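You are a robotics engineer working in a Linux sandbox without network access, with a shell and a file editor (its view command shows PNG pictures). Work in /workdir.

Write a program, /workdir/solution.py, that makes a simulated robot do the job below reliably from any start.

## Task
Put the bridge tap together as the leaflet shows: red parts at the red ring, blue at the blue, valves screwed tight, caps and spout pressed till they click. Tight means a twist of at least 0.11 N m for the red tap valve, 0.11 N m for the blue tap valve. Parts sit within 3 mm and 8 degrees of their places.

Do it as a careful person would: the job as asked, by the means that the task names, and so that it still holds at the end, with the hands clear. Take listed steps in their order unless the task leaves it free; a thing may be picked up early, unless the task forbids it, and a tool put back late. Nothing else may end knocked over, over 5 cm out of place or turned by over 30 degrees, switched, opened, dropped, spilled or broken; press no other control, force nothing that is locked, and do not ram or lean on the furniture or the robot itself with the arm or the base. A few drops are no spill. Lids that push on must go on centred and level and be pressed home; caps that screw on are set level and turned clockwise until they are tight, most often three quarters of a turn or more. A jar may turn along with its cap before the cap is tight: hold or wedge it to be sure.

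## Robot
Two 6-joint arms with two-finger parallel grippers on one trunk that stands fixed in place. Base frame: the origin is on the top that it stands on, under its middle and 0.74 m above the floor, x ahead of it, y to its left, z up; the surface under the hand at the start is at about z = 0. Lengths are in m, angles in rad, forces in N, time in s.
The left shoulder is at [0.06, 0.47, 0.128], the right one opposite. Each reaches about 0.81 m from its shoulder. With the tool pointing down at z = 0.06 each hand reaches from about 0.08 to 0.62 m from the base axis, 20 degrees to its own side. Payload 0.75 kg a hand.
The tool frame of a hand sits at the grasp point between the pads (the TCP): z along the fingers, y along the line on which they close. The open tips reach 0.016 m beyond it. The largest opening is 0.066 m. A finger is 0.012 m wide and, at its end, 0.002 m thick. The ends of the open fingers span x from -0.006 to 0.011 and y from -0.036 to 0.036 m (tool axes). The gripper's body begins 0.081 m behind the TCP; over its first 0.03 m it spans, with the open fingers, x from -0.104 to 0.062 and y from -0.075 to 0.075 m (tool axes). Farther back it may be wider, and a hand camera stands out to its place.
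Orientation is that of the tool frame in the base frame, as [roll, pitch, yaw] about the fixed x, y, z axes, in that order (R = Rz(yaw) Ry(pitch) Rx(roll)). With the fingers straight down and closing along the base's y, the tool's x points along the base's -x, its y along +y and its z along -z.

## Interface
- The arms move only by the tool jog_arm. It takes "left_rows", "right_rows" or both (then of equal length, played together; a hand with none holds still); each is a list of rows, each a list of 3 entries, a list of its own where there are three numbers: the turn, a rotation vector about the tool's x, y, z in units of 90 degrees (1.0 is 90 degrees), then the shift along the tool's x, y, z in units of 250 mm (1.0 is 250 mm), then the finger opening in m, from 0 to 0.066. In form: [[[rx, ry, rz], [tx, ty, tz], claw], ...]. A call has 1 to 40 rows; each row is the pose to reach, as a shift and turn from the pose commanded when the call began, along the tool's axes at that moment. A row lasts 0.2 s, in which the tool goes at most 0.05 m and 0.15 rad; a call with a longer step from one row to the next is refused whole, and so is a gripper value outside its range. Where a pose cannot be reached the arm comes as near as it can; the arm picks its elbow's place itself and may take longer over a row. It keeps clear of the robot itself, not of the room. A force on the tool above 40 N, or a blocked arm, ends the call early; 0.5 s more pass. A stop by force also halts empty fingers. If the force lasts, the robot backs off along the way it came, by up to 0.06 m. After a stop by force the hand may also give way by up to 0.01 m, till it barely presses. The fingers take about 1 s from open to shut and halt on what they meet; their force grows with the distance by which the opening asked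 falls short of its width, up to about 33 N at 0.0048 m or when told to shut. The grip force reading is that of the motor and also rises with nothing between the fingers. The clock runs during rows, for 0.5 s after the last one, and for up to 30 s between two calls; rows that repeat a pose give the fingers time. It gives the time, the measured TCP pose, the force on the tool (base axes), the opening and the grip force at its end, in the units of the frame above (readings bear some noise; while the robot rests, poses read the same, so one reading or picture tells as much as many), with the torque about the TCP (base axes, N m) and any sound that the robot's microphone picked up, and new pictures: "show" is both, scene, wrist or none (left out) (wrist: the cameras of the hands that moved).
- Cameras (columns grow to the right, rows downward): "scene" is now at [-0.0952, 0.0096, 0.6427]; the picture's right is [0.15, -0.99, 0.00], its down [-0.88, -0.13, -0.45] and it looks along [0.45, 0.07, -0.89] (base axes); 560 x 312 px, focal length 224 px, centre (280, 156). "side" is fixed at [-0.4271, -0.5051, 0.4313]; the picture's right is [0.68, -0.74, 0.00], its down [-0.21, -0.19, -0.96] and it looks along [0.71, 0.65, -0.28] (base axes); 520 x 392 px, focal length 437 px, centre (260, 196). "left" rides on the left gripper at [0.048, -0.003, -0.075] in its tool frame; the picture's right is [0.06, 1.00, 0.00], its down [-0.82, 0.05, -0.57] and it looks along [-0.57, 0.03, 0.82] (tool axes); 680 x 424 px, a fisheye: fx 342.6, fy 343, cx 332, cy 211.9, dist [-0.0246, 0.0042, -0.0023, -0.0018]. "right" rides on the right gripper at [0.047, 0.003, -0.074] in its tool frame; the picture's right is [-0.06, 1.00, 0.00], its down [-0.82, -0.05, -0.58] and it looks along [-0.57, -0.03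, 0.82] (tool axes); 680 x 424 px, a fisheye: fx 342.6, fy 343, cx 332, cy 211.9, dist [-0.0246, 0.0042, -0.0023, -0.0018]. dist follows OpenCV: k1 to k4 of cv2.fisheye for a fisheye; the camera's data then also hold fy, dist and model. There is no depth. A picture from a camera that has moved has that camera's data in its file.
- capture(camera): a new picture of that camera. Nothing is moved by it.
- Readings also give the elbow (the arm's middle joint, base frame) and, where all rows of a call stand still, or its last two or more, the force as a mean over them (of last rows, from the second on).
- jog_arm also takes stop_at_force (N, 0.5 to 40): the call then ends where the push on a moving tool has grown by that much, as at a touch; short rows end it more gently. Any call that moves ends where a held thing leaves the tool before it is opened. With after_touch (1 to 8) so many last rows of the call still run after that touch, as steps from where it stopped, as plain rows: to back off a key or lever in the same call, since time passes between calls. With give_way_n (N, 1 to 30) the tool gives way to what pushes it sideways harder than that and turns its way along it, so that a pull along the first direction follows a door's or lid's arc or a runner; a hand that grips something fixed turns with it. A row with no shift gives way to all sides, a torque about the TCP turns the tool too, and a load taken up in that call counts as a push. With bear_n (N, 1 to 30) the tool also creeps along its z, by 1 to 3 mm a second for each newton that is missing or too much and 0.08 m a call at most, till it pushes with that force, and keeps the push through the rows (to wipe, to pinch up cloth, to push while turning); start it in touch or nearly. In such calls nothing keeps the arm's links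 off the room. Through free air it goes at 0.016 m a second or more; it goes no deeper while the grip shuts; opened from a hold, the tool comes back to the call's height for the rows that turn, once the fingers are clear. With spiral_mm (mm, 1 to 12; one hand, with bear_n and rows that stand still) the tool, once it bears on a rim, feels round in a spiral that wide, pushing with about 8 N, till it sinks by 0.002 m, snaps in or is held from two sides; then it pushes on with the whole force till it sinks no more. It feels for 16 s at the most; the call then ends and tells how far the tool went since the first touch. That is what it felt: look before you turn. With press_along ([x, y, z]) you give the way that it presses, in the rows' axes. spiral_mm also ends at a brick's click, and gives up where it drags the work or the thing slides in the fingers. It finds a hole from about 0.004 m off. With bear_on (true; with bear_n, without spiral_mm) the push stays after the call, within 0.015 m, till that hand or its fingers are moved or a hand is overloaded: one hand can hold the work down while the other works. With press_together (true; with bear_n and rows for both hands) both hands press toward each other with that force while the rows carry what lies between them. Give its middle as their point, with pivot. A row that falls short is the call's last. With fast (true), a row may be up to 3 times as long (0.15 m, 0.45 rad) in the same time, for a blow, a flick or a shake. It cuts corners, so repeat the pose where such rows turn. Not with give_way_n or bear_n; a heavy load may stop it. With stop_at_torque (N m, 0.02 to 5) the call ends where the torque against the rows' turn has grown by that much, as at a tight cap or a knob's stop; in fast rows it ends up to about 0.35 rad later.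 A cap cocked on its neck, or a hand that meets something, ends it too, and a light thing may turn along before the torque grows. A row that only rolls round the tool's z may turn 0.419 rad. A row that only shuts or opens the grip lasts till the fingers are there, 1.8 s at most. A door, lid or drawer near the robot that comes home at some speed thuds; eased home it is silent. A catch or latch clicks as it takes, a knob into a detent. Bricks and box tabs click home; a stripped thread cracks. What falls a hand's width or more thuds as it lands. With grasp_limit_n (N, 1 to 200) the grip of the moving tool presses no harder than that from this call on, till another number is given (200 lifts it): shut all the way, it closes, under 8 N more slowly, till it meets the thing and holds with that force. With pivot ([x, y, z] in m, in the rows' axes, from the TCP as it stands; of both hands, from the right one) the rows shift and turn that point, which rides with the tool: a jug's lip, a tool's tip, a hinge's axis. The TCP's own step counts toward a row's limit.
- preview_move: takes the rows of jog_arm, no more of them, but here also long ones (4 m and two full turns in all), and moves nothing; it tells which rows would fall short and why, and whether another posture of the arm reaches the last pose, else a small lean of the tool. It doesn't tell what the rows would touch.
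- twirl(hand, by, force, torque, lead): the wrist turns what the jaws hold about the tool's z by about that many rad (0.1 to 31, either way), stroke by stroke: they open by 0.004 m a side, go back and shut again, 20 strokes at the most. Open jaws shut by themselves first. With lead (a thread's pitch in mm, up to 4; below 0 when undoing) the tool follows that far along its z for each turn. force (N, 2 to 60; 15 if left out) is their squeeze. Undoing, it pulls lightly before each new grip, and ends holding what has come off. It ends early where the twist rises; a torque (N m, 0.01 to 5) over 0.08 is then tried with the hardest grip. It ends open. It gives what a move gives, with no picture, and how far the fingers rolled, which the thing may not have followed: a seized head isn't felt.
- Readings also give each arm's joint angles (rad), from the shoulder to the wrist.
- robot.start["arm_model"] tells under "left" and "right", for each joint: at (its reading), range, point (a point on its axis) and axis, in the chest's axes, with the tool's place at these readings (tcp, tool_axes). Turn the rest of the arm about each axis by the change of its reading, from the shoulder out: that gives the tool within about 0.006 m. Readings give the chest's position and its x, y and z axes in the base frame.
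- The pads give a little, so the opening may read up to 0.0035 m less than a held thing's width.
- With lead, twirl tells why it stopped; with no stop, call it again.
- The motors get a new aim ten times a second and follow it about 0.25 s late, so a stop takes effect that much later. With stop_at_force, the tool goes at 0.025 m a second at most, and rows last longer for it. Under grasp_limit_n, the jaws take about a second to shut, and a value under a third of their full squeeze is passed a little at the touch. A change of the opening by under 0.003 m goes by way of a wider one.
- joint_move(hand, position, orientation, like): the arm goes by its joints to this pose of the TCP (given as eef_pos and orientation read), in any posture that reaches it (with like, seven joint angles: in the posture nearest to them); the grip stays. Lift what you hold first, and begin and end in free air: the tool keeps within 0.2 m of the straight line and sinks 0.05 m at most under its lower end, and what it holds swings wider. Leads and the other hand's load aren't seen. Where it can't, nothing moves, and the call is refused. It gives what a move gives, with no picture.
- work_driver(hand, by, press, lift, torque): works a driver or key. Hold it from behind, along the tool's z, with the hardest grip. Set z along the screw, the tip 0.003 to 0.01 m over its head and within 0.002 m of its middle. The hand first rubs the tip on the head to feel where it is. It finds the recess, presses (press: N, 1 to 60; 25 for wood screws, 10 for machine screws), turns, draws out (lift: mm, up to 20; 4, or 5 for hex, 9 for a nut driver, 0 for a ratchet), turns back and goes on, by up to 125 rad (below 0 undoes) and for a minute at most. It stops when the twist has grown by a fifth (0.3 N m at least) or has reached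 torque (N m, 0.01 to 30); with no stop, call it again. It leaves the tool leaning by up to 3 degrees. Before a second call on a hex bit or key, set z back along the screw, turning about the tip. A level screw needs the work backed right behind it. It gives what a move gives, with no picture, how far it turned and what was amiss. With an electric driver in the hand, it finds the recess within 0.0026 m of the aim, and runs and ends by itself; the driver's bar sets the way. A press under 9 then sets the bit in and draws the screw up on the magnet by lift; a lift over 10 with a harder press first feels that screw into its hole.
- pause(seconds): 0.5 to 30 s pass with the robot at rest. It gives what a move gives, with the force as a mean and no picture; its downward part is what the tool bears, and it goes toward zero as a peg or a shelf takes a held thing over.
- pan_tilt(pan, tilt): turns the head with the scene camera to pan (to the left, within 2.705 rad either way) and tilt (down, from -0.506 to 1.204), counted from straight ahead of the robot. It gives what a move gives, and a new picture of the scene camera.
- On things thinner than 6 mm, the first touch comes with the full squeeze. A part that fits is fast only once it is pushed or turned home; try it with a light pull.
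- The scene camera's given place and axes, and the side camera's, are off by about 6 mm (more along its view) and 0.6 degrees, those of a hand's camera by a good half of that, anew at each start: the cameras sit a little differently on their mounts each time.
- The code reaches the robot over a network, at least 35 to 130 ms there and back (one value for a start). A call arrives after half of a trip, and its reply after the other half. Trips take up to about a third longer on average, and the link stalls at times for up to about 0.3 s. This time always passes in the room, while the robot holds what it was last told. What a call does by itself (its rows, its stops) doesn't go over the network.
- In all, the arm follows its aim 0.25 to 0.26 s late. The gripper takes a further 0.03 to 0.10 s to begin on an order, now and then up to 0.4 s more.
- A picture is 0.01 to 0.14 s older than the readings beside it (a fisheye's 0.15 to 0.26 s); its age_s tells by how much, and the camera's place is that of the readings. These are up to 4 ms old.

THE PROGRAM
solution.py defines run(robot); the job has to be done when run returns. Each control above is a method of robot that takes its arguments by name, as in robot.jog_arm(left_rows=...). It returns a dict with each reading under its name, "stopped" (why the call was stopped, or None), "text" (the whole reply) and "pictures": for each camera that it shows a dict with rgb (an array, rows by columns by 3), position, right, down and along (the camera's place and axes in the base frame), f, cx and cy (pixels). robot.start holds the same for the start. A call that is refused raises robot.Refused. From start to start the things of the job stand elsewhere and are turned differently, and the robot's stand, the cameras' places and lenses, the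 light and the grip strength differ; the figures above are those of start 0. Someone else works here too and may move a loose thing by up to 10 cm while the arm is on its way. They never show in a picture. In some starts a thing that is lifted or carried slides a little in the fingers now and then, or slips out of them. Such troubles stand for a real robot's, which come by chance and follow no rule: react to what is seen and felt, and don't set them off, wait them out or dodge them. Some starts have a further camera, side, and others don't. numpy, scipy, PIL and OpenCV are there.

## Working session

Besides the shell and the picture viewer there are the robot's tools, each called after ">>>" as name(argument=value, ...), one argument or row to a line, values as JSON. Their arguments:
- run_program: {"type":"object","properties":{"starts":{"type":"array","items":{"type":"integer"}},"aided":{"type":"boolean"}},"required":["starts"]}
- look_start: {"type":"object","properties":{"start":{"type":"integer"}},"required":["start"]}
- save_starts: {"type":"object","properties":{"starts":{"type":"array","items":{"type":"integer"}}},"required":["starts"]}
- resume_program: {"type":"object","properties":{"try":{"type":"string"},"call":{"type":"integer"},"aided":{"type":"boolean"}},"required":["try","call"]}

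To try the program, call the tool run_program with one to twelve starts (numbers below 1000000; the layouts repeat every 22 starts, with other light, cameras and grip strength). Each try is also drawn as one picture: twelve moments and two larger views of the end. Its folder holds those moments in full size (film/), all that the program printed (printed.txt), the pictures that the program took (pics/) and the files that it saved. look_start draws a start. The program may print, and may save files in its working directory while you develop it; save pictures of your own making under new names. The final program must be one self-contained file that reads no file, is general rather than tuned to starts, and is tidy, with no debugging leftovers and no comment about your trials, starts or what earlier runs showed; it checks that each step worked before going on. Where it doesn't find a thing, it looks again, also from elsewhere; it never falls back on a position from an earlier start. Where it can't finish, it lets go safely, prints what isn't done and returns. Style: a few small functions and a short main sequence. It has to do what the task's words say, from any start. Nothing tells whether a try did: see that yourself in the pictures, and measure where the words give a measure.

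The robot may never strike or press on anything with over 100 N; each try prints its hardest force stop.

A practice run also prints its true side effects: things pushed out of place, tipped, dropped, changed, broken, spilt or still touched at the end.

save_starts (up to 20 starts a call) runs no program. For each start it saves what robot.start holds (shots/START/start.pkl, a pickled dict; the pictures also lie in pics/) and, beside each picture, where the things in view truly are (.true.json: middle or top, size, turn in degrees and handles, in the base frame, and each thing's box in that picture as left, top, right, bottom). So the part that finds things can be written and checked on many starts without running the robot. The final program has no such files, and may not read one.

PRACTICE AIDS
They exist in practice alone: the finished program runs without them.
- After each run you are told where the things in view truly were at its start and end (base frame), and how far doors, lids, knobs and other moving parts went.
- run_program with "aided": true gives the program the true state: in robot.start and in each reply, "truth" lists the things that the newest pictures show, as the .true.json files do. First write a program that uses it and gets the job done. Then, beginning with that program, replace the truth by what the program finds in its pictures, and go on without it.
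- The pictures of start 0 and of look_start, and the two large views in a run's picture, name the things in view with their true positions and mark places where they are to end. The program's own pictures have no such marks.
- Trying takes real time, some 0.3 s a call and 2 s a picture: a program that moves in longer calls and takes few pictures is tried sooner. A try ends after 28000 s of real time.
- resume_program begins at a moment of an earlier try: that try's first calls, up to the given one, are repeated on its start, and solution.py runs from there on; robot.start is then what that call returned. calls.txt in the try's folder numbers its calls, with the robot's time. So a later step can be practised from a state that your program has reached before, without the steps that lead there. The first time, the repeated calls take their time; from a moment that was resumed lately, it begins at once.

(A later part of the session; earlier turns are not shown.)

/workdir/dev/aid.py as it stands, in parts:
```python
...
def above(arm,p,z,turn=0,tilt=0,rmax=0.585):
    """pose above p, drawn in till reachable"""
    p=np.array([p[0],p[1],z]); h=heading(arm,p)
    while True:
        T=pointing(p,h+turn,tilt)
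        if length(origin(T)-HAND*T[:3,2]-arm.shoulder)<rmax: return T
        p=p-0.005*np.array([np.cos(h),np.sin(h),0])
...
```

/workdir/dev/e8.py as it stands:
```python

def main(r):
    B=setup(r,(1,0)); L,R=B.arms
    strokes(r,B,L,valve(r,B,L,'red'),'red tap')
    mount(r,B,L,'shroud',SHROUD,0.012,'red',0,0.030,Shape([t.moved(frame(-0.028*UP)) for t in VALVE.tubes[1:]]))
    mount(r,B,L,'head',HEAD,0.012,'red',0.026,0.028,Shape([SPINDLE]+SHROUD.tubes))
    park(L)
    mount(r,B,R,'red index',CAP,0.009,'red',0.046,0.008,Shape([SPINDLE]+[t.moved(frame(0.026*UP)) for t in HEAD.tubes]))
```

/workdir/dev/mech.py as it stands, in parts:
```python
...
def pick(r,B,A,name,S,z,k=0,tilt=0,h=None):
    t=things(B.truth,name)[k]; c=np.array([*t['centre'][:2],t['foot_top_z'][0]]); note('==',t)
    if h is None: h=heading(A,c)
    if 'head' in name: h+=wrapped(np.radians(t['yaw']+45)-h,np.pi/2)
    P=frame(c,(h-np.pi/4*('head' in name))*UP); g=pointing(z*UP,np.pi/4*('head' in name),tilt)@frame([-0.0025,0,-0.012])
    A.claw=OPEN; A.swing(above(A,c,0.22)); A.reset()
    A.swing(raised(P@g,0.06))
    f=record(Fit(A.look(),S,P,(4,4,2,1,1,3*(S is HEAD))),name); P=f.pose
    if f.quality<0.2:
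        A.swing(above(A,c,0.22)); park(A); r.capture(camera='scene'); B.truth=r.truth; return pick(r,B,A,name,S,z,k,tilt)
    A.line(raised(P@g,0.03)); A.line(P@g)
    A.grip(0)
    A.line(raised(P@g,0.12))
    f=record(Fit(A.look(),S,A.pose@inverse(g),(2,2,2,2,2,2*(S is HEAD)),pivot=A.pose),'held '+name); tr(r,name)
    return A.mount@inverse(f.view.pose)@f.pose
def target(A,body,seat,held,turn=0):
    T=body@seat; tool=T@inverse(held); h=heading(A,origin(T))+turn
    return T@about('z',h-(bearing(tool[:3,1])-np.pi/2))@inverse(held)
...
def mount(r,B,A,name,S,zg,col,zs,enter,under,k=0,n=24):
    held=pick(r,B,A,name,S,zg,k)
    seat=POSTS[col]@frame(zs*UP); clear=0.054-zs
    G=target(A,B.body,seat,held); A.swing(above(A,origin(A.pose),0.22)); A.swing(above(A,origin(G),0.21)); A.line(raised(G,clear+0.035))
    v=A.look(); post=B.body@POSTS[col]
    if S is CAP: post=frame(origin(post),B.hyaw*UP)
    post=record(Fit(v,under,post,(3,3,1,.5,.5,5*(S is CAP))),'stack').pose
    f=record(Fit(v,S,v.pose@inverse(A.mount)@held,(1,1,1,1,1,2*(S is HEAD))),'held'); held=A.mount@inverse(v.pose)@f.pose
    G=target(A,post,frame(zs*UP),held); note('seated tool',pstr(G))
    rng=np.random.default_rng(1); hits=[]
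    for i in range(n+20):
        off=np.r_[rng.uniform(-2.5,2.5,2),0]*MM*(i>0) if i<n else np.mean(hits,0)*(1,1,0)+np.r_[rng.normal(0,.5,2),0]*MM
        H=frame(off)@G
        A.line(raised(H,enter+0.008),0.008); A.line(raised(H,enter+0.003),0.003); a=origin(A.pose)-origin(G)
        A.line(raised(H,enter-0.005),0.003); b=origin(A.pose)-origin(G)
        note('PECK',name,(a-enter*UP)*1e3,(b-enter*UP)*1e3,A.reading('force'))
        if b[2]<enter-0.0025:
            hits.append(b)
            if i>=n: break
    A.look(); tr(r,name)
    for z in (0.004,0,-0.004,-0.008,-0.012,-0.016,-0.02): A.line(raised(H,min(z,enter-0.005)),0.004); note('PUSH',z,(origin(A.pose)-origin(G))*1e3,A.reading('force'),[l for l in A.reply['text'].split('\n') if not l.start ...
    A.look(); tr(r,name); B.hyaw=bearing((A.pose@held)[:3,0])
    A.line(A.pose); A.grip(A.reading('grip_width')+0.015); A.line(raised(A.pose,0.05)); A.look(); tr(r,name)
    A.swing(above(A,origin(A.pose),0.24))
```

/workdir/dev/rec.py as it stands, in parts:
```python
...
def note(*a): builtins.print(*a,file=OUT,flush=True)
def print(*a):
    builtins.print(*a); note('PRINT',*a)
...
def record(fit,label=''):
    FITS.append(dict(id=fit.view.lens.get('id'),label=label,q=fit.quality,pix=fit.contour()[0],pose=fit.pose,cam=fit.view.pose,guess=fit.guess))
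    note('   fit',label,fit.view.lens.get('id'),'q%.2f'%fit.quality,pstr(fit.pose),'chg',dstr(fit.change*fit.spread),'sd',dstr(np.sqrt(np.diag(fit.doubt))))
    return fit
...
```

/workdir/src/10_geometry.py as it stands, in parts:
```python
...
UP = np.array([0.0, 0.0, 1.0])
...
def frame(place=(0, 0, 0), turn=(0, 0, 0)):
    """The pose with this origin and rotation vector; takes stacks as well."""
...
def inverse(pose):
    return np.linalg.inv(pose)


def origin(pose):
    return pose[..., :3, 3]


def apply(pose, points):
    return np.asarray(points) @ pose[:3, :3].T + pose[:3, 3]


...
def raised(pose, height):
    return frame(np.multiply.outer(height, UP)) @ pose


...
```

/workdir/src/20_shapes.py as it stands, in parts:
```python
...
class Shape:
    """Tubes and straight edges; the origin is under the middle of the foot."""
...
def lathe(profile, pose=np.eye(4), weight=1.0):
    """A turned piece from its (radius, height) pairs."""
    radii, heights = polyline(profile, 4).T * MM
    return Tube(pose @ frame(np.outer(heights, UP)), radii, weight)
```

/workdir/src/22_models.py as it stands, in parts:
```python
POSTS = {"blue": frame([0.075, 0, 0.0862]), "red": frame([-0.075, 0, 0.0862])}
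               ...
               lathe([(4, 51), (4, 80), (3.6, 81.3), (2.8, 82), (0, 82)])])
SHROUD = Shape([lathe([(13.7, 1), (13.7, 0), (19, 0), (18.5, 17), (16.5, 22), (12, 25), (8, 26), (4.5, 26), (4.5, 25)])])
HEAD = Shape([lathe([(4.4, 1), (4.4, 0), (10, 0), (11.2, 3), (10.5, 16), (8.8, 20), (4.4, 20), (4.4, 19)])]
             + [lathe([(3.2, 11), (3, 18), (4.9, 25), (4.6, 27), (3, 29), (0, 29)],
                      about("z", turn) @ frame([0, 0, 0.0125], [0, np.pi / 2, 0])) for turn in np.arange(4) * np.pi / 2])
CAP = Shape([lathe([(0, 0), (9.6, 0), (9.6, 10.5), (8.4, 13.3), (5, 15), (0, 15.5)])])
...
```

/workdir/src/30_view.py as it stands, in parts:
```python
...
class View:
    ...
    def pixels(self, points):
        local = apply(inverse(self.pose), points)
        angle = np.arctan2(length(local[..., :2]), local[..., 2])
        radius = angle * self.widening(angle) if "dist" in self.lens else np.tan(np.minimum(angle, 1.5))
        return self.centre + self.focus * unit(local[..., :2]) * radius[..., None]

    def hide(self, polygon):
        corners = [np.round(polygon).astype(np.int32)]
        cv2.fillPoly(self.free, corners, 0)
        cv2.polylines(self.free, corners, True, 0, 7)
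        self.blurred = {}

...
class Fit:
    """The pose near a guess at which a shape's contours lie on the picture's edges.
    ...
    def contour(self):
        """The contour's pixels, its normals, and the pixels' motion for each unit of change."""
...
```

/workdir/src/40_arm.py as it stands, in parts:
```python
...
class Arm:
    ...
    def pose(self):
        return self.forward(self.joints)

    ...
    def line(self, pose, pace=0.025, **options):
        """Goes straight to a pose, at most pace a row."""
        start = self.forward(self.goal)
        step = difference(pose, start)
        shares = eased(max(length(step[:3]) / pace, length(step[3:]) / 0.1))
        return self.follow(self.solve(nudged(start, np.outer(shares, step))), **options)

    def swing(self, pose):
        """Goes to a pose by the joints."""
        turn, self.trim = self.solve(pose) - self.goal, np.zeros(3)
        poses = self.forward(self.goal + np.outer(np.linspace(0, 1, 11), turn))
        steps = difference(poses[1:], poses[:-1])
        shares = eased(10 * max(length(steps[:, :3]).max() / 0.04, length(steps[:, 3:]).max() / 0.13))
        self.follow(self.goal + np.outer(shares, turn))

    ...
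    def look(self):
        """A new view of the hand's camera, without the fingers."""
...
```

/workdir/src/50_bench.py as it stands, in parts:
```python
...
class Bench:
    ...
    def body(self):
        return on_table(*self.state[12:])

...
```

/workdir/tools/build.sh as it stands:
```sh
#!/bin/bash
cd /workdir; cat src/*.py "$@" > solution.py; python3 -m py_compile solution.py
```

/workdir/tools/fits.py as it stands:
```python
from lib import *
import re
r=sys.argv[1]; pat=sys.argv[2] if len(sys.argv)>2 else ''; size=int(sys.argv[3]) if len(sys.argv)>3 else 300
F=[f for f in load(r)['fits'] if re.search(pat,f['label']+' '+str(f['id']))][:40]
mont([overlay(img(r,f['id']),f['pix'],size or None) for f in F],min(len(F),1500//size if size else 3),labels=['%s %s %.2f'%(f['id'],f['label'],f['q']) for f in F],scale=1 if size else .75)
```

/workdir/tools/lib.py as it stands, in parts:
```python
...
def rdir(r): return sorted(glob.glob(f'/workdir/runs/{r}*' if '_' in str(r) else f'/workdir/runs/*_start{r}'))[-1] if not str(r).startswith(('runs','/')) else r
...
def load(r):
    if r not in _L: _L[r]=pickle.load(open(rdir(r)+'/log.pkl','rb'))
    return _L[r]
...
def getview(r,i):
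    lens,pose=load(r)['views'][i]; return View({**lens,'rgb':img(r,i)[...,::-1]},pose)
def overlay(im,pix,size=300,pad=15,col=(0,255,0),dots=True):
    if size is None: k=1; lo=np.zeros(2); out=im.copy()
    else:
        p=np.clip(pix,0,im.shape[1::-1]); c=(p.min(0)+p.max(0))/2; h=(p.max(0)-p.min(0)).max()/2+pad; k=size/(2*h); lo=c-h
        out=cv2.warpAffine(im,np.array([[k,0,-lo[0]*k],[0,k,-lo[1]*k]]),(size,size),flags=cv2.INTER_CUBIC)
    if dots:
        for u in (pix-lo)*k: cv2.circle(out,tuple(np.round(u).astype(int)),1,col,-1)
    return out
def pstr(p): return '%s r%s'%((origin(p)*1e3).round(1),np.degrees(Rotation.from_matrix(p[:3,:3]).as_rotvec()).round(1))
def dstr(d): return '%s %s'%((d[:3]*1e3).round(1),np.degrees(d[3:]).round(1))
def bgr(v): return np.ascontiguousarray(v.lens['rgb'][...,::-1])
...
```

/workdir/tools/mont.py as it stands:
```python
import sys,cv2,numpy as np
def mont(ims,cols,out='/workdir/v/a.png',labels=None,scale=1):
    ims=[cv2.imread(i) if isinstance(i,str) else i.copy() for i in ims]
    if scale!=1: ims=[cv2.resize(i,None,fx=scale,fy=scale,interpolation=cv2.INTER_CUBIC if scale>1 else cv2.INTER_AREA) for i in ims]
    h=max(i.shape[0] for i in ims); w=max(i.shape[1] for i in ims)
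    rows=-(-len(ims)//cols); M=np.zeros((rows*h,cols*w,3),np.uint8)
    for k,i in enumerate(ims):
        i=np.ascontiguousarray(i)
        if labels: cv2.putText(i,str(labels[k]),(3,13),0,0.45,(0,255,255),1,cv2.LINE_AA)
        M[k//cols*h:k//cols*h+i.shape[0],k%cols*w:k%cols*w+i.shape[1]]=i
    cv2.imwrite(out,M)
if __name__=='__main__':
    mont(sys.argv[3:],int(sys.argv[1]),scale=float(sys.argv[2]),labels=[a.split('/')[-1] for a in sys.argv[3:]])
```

View /workdir/v/a.png

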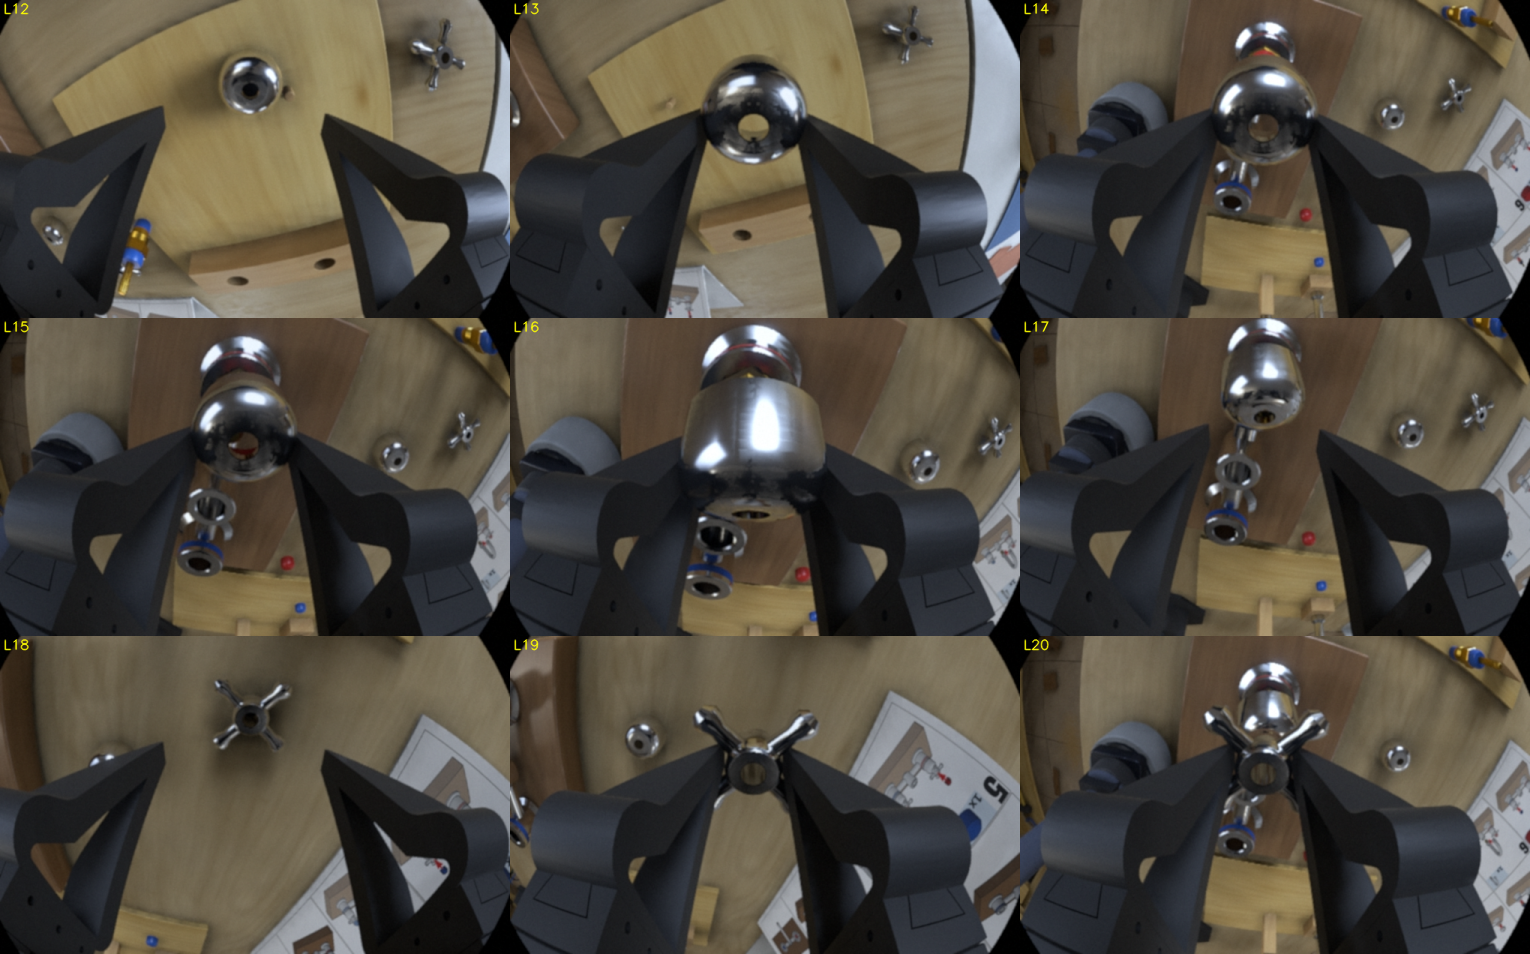

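View /workdir/start0/pics/000_scene.png

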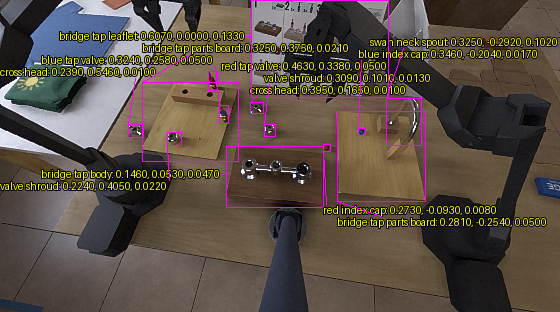

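```bash
cd /workdir && grep -n "fit" runs/014_start0/out.txt | sed -n '11,30p' | cut -c1-200; python3 tools/fits.py 014_ 'shroud|held|head|index' 370
```

```text
71:   fit red tap valve L6 q0.52 [467.2 341.2   7.2] r[ -0.5  -1.  -18.1] chg [ 3.   4.3 -1.8] [-0.3 -1.   0. ] sd [0.5 0.4 1.4] [0.4 0.5 0. ]
81:   fit held red tap valve L7 q0.60 [466.4 342.  130.4] r[  0.    1.5 -17.8] chg [-1.7 -0.1 -2.5] [-0.   2.8  0. ] sd [0.3 0.1 0.4] [0.2 0.4 0. ]
90:   fit body L8 q0.48 [147.4  54.6   0.3] r[ -0.    0.2 -86.7] chg [-0.4  0.1  0.3] [-0.2  0.2 -0.1] sd [0.3 0.3 0.3] [0.2 0.2 0.2]
201:   fit shroud L12 q0.29 [227.  406.7   7.9] r[ -0.    0.3 -21.6] chg [ 2.1  2.7 -1.1] [-0.1  0.3  0. ] sd [0.6 0.3 1.3] [0.8 0.9 0. ]
211:   fit held shroud L13 q0.45 [224.9 407.7 124.3] r[ -0.1  -0.7 -21.6] chg [ 3.  -0.4  4. ] [-0.2 -0.5  0. ] sd [0.4 0.2 0.5] [0.9 1.  0. ]
220:   fit stack L14 q0.29 [149.9 120.6  86.6] r[  0.    0.1 -86.6] chg [8.9 6.5 0.4] [-0.   0.1  0. ] sd [0.6 0.4 1. ] [0.4 0.5 0. ]
221:   fit held L14 q0.29 [143.8 130.8 175. ] r[  0.3   0.1 -76.2] chg [ 0.   0.5 -0.1] [-0.1  0.   0. ] sd [0.3 0.2 0.5] [0.7 0.7 0. ]
440:   fit head L18 q0.43 [397.4 167.8   0.5] r[   0.5   -0.1 -121.4] chg [-3.7  0.6  0.5] [ 0.3  0.3 -0.4] sd [0.3 0.3 1. ] [0.8 0.8 0.5]
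450:   fit held head L19 q0.38 [398.9 168.6 123.3] r[   1.8   -1.3 -121.1] chg [ 0.9  0.3 -2.1] [-1.1 -0.3  0. ] sd [0.2 0.2 0.4] [0.9 0.7 0.4]
459:   fit stack L20 q0.25 [133.7 129.5  86.3] r[  0.1  -0.1 -86.6] chg [-1.  -9.2  0.1] [0.2 0.  0. ] sd [0.4 0.3 0.9] [0.4 0.4 0. ]
460:   fit held L20 q0.43 [142.2 132.3 175.3] r[   0.1    0.5 -122.6] chg [-0.1 -0.4  0.5] [-0.3  0.2 -1.1] sd [0.2 0.2 0.3] [0.7 0.7 0.4]
```

View /workdir/v/a.png

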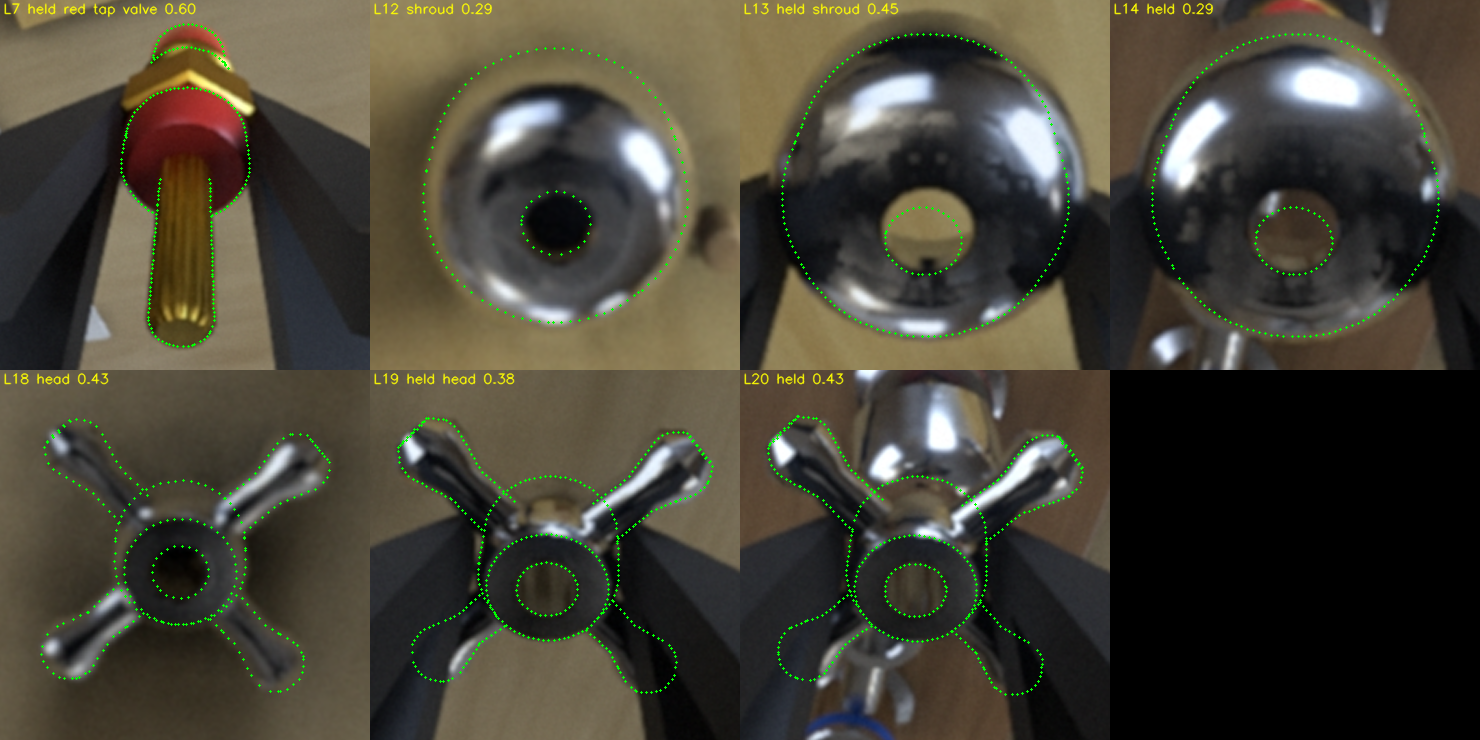

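```bash
cd /workdir && python3 - <<'E'
import re
s=open('src/22_models.py').read()
s=s.replace("SHROUD = Shape([lathe([(13.7, 1), (13.7, 0), (19, 0), (18.5, 17), (16.5, 22), (12, 25), (8, 26), (4.5, 26), (4.5, 25)])])",
"SHROUD = Shape([lathe([(13.7, 1), (13.7, 0), (19, 0), (18.5, 17), (16.5, 22), (12, 25), (8, 26)]),\n                lathe([(8, 26), (4.7, 26), (4.7, 25)], weight=4)])")
open('src/22_models.py','w').write(s)
E
cat > tools/c1.py <<'E'
from lib import *
r='014_'; F={(f['id'],f['label']):f for f in load(r)['fits']}
ims=[]
for k,sp in [(('L12','shroud'),(4,4,1,1,1,0)),(('L13','held shroud'),(2,2,2,1,1,0)),(('L14','held'),(3,3,3,1,1,0))]:
    v=getview(r,k[0]); f=Fit(v,SHROUD,F[k]['guess'],sp); print(k,f.quality,dstr(f.change*f.spread),pstr(load(r)['keep']['mount'][0]@inverse(v.pose)@f.pose))
    ims.append(overlay(bgr(v),f.contour()[0],500))
mont(ims,3)
E
cd tools && python3 c1.py
```

```text
('L12', 'shroud') 0.3980592339008868 [2.2 3.1 0.2] [-0.2  0.6  0. ] [ 0.1  3.1 84.6] r[  -0.3 -179.3   -0.1]
('L13', 'held shroud') 0.39660066896023544 [-7.3 -0.4  2.5] [ 0.2 -1.7  0. ] [ 9.4 -0.5 21.3] r[ -0.1 178.2  -0.2]
('L14', 'held') 0.5931715379488093 [-5.4  0.4  9.2] [-0.1 -2.2  0. ] [10.3 -0.2 18.7] r[ -0.1 177.2  -0.2]
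```

View /workdir/v/a.png

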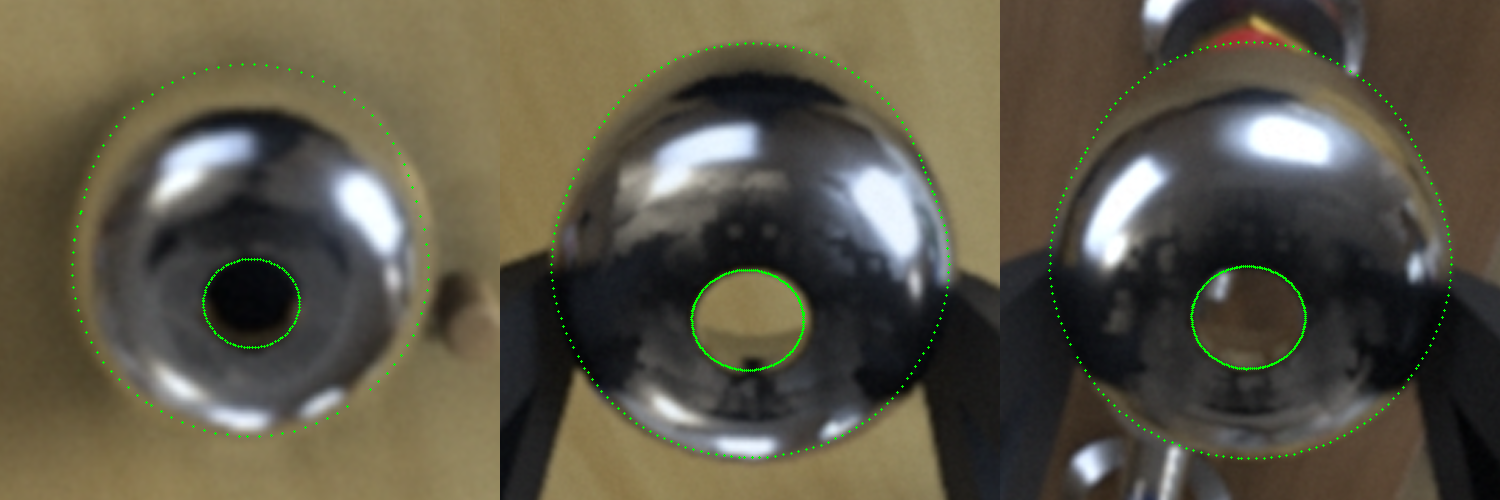

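```bash
cd /workdir && sed -n '190,222p' runs/014_start0/out.txt | cut -c1-230
```

```text
  #93 t205 jog_a l 6  [133.7 126.3 179.6] F [0.0, -1.7, -6.3] Tz 0.0 w50.3 0.1 
      at [142.1 127.6 181.6] err  [-0.5 -1.5  6.6]
  #94 capture ['L11'] 
   truth [([0.142, 0.129, 0.099], 74.0, 0, [0.058, 0.14]), ([0.146, 0.054, 0.047], -87.0, 0, [0.0, 0.094])]
== {'name': 'valve shroud', 'centre': [0.224, 0.405, 0.022], 'size': [0.038, 0.036, 0.026], 'yaw': -171.0, 'tilt': 0, 'foot_top_z': [0.009, 0.035]}
  #95 t209 jog_a l 13  [217.3 393.7 219.3] F [5.5, -2.9, 2.1] Tz 0.04 w65.9 0.1 
      at [221.7 405.3 222. ] err  [-2.3  0.3  2. ]
  #96 t209 joint l 0  [217.4 394.2 219.3] F [0.5, -1.7, -2.9] Tz 0.05 w65.9 0.1 
  #97 t212 jog_a l 7  [220.9 394.4  91.2] F [0.5, 0.1, 4.1] Tz 0.01 w65.9 0.1 
      at [226.  404.   93.8] err  [-0.3 -0.1  0.8]
  #98 capture ['L12'] 
   fit shroud L12 q0.29 [227.  406.7   7.9] r[ -0.    0.3 -21.6] chg [ 2.1  2.7 -1.1] [-0.1  0.3  0. ] sd [0.6 0.3 1.3] [0.8 0.9 0. ]
  #99 t213 jog_a l 5  [224.3 397.5  60.4] F [0.6, -0.1, 4.7] Tz -0.02 w65.9 0.0 
      at [229.2 406.   62.7] err  [-0.2  0.2  0.8]
  #100 t215 jog_a l 5  [224.6 398.8  30.1] F [0.6, 0.3, 5.4] Tz 0.07 w65.9 0.0 
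      at [229.3 405.7  32.1] err  [-0.1 -0.1  0.2]
  #101 t217 jog_a l 1  [225.1 400.8  29.6] F [0.0, 1.7, 5.9] Tz -0.04 w35.4 32.9 
      at [229.9 407.7  31.7] err  [ 0.5  1.9 -0.2]
  #102 t220 jog_a l 8  [225.1 395.3 149.6] F [1.1, 0.4, -6.5] Tz 0.01 w35.1 32.5 
      at [229.9 406.2 152.3] err  [0.5 0.4 0.4]
  #103 capture ['L13'] 
   fit held shroud L13 q0.45 [224.9 407.7 124.3] r[ -0.1  -0.7 -21.6] chg [ 3.  -0.4  4. ] [-0.2 -0.5  0. ] sd [0.4 0.2 0.5] [0.9 1.  0. ]
   truth [([0.219, 0.407, 0.141], -163.0, 2, [0.127, 0.155]), ([0.309, 0.101, 0.013], 78.0, 0, [0.0, 0.026]), ([0.146, 0.054, 0.047], -87.0, 0, [0.0, 0.094])]
  #104 t222 jog_a l 5  [225.2 393.9 217.7] F [0.1, 0.9, -6.7] Tz 0.03 w35.1 33.5 
      at [229.6 405.3 220.5] err  [-0.2 -0.9  0.5]
  #105 t225 jog_a l 13  [137.1 123.4 207.9] F [-2.2, 7.7, -1.7] Tz -0.03 w35.1 33.1 
      at [145.6 125.  210. ] err  [1.  0.8 0. ]
  #106 t226 jog_a l 4  [136.5 123.3 200.9] F [1.3, 0.5, 3.9] Tz -0.02 w35.1 33.4 
      at [145.  124.9 203. ] err  [0.4 0.6 0.1]
  #107 capture ['L14'] 
   fit stack L14 q0.29 [149.9 120.6  86.6] r[  0.    0.1 -86.6] chg [8.9 6.5 0.4] [-0.   0.1  0. ] sd [0.6 0.4 1. ] [0.4 0.5 0. ]
   fit held L14 q0.29 [143.8 130.8 175. ] r[  0.3   0.1 -76.2] chg [ 0.   0.5 -0.1] [-0.1  0.   0. ] sd [0.3 0.2 0.5] [0.7 0.7 0. ]
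seated tool [151.3 115.6 114.4] r[-109.9 -141.7   -0.5]
```

```bash
cd /workdir && python3 - <<'E'
s=open('dev/mech.py').read()
s=s.replace("(2,2,2,2,2,2*(S is HEAD)),pivot=A.pose),'held '","(3,0.7,2,1,3,2*(S is HEAD)),pivot=A.pose),'held '")
a=s.index("    G=target(A,B.body,seat,held); A.swing(above(A,origin(A.pose),0.22)); A.swing(above(A,origin(G),0.21))")
b=s.index("    G=target(A,post,frame(zs*UP),held)")
s=s[:a]+'''    G=target(A,B.body,seat,held); A.swing(above(A,origin(A.pose),0.22)); A.swing(above(A,origin(G),0.21)); A.line(raised(G,clear+0.015)@frame([-0.032,0,0]))
    v=A.look(); post=B.body@POSTS[col]
    if S is CAP: post=frame(origin(post),B.hyaw*UP)
    f=record(Fit(v,S,v.pose@inverse(A.mount)@held,(1,1,1,1,1,2*(S is HEAD))),'held'); held=A.mount@inverse(v.pose)@f.pose; note('HELD',pstr(held))
    for t in S.tubes: v.hide(cv2.convexHull(v.pixels(apply(f.pose,t.grid.reshape(-1,3))).astype(np.float32))[:,0])
    post=record(Fit(v,under,post,(2,2,1,.5,.5,5*(S is CAP))),'stack').pose
    A.line(raised(G,clear+0.012))
'''+s[b:]
s=s.replace("for z in (0.004,0,-0.004,-0.008,-0.012,-0.016,-0.02): A.line","for z in (0.012,0.004,0,-0.004,-0.008)+(-0.012,-0.016,-0.02,-0.025)*(S is CAP): A.line")
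s=s.replace("n=24","n=30").replace("uniform(-2.5,2.5,2)","uniform(-3,3,2)")
open('dev/mech.py','w').write(s)
E
tools/build.sh dev/rec.py dev/aid.py dev/mech.py dev/e8.py
cat > tools/peck.py <<'E'
from lib import *
import re
T=open(rdir(sys.argv[1])+'/out.txt').read().split('\n')
for l in T:
    if l.startswith('PECK'):
        n=[float(x) for x in re.findall(r'-?\d+\.\d*',l)]
        print(l[5:9],'%5.1f %5.1f %4.1f | %5.1f %5.1f %5.1f F%.0f'%(*n[:6],n[8]),'IN' if n[5]<-2.5 else '')
    elif l.startswith(('PUSH','HELD','Trace','==')) or 'fit ' in l and 'body' not in l or 'truth' in l: print(re.sub(r' +',' ',l)[:200])
E
```

```text
(no output)
```

>>> run_program(
  starts=[0],
  aided=true,
)

```text
start 0: the program ran to its end; ended at 1089 s after 513 calls; force stops 0; side effects: none; picture: runs/015_start0/film.png
truly, at the start (base frame, m): bridge tap body middle [0.146, 0.053, 0.047], turned -87.0 degrees; valve shroud middle [0.224, 0.405, 0.022], turned -171.0 degrees; cross head middle [0.395, 0.165, 0.01], turned -121.0 degrees; valve shroud middle [0.309, 0.101, 0.013], turned 78.0 degrees; cross head middle [0.239, 0.546, 0.01], turned 67.0 degrees; red tap valve middle [0.463, 0.338, 0.05], turned 130.0 degrees; red index cap middle [0.273, -0.093, 0.008], turned 113.0 degrees; blue tap valve middle [0.324, 0.258, 0.05], turned 72.0 degrees; blue index cap middle [0.346, -0.204, 0.017], turned 106.0 degrees; swan neck spout middle [0.325, -0.292, 0.102], turned -87.0 degrees; bridge tap parts board middle [0.325, 0.375, 0.021], turned -90.0 degrees; bridge tap parts board middle [0.281, -0.254, 0.05], turned -87.0 degrees; bridge tap leaflet middle [0.607, 0.0, 0.133], turned -90.0 degrees
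truly, at the end (base frame, m): bridge tap body middle [0.146, 0.053, 0.047], turned -87.0 degrees; valve shroud middle [0.143, 0.129, 0.099], turned 140.0 degrees; cross head middle [0.142, 0.128, 0.122], turned -121.0 degrees; valve shroud middle [0.309, 0.101, 0.013], turned 78.0 degrees; cross head middle [0.239, 0.546, 0.01], turned 67.0 degrees; red tap valve middle [0.142, 0.128, 0.099], turned 73.0 degrees; red index cap middle [0.138, 0.085, 0.081], turned 137.0 degrees; blue tap valve middle [0.326, 0.254, 0.05], turned 73.0 degrees; blue index cap middle [0.346, -0.204, 0.017], turned 106.0 degrees; swan neck spout middle [0.325, -0.292, 0.102], turned -87.0 degrees; bridge tap parts board middle [0.325, 0.371, 0.021], turned -89.0 degrees; bridge tap parts board middle [0.281, -0.254, 0.05], turned -87.0 degrees
truly, parts that move: brown spares box left lid wing turns from 90 (shut) to 0 (open) degrees: 0 at the start, 0 to 0 on the way, 0 at the end; brown spares box tuck flap turns from 90 (shut) to 0 (open) degrees: -0 at the start, -0 to -0 on the way, -0 at the end; brown spares box left back ear turns from 90 (shut) to 0 (open) degrees: 0 at the start, 0 to 0 on the way, 0 at the end; brown spares box lid turns from 90 (shut) to 0 (open) degrees: -0 at the start, -0 to -0 on the way, -0 at the end
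```

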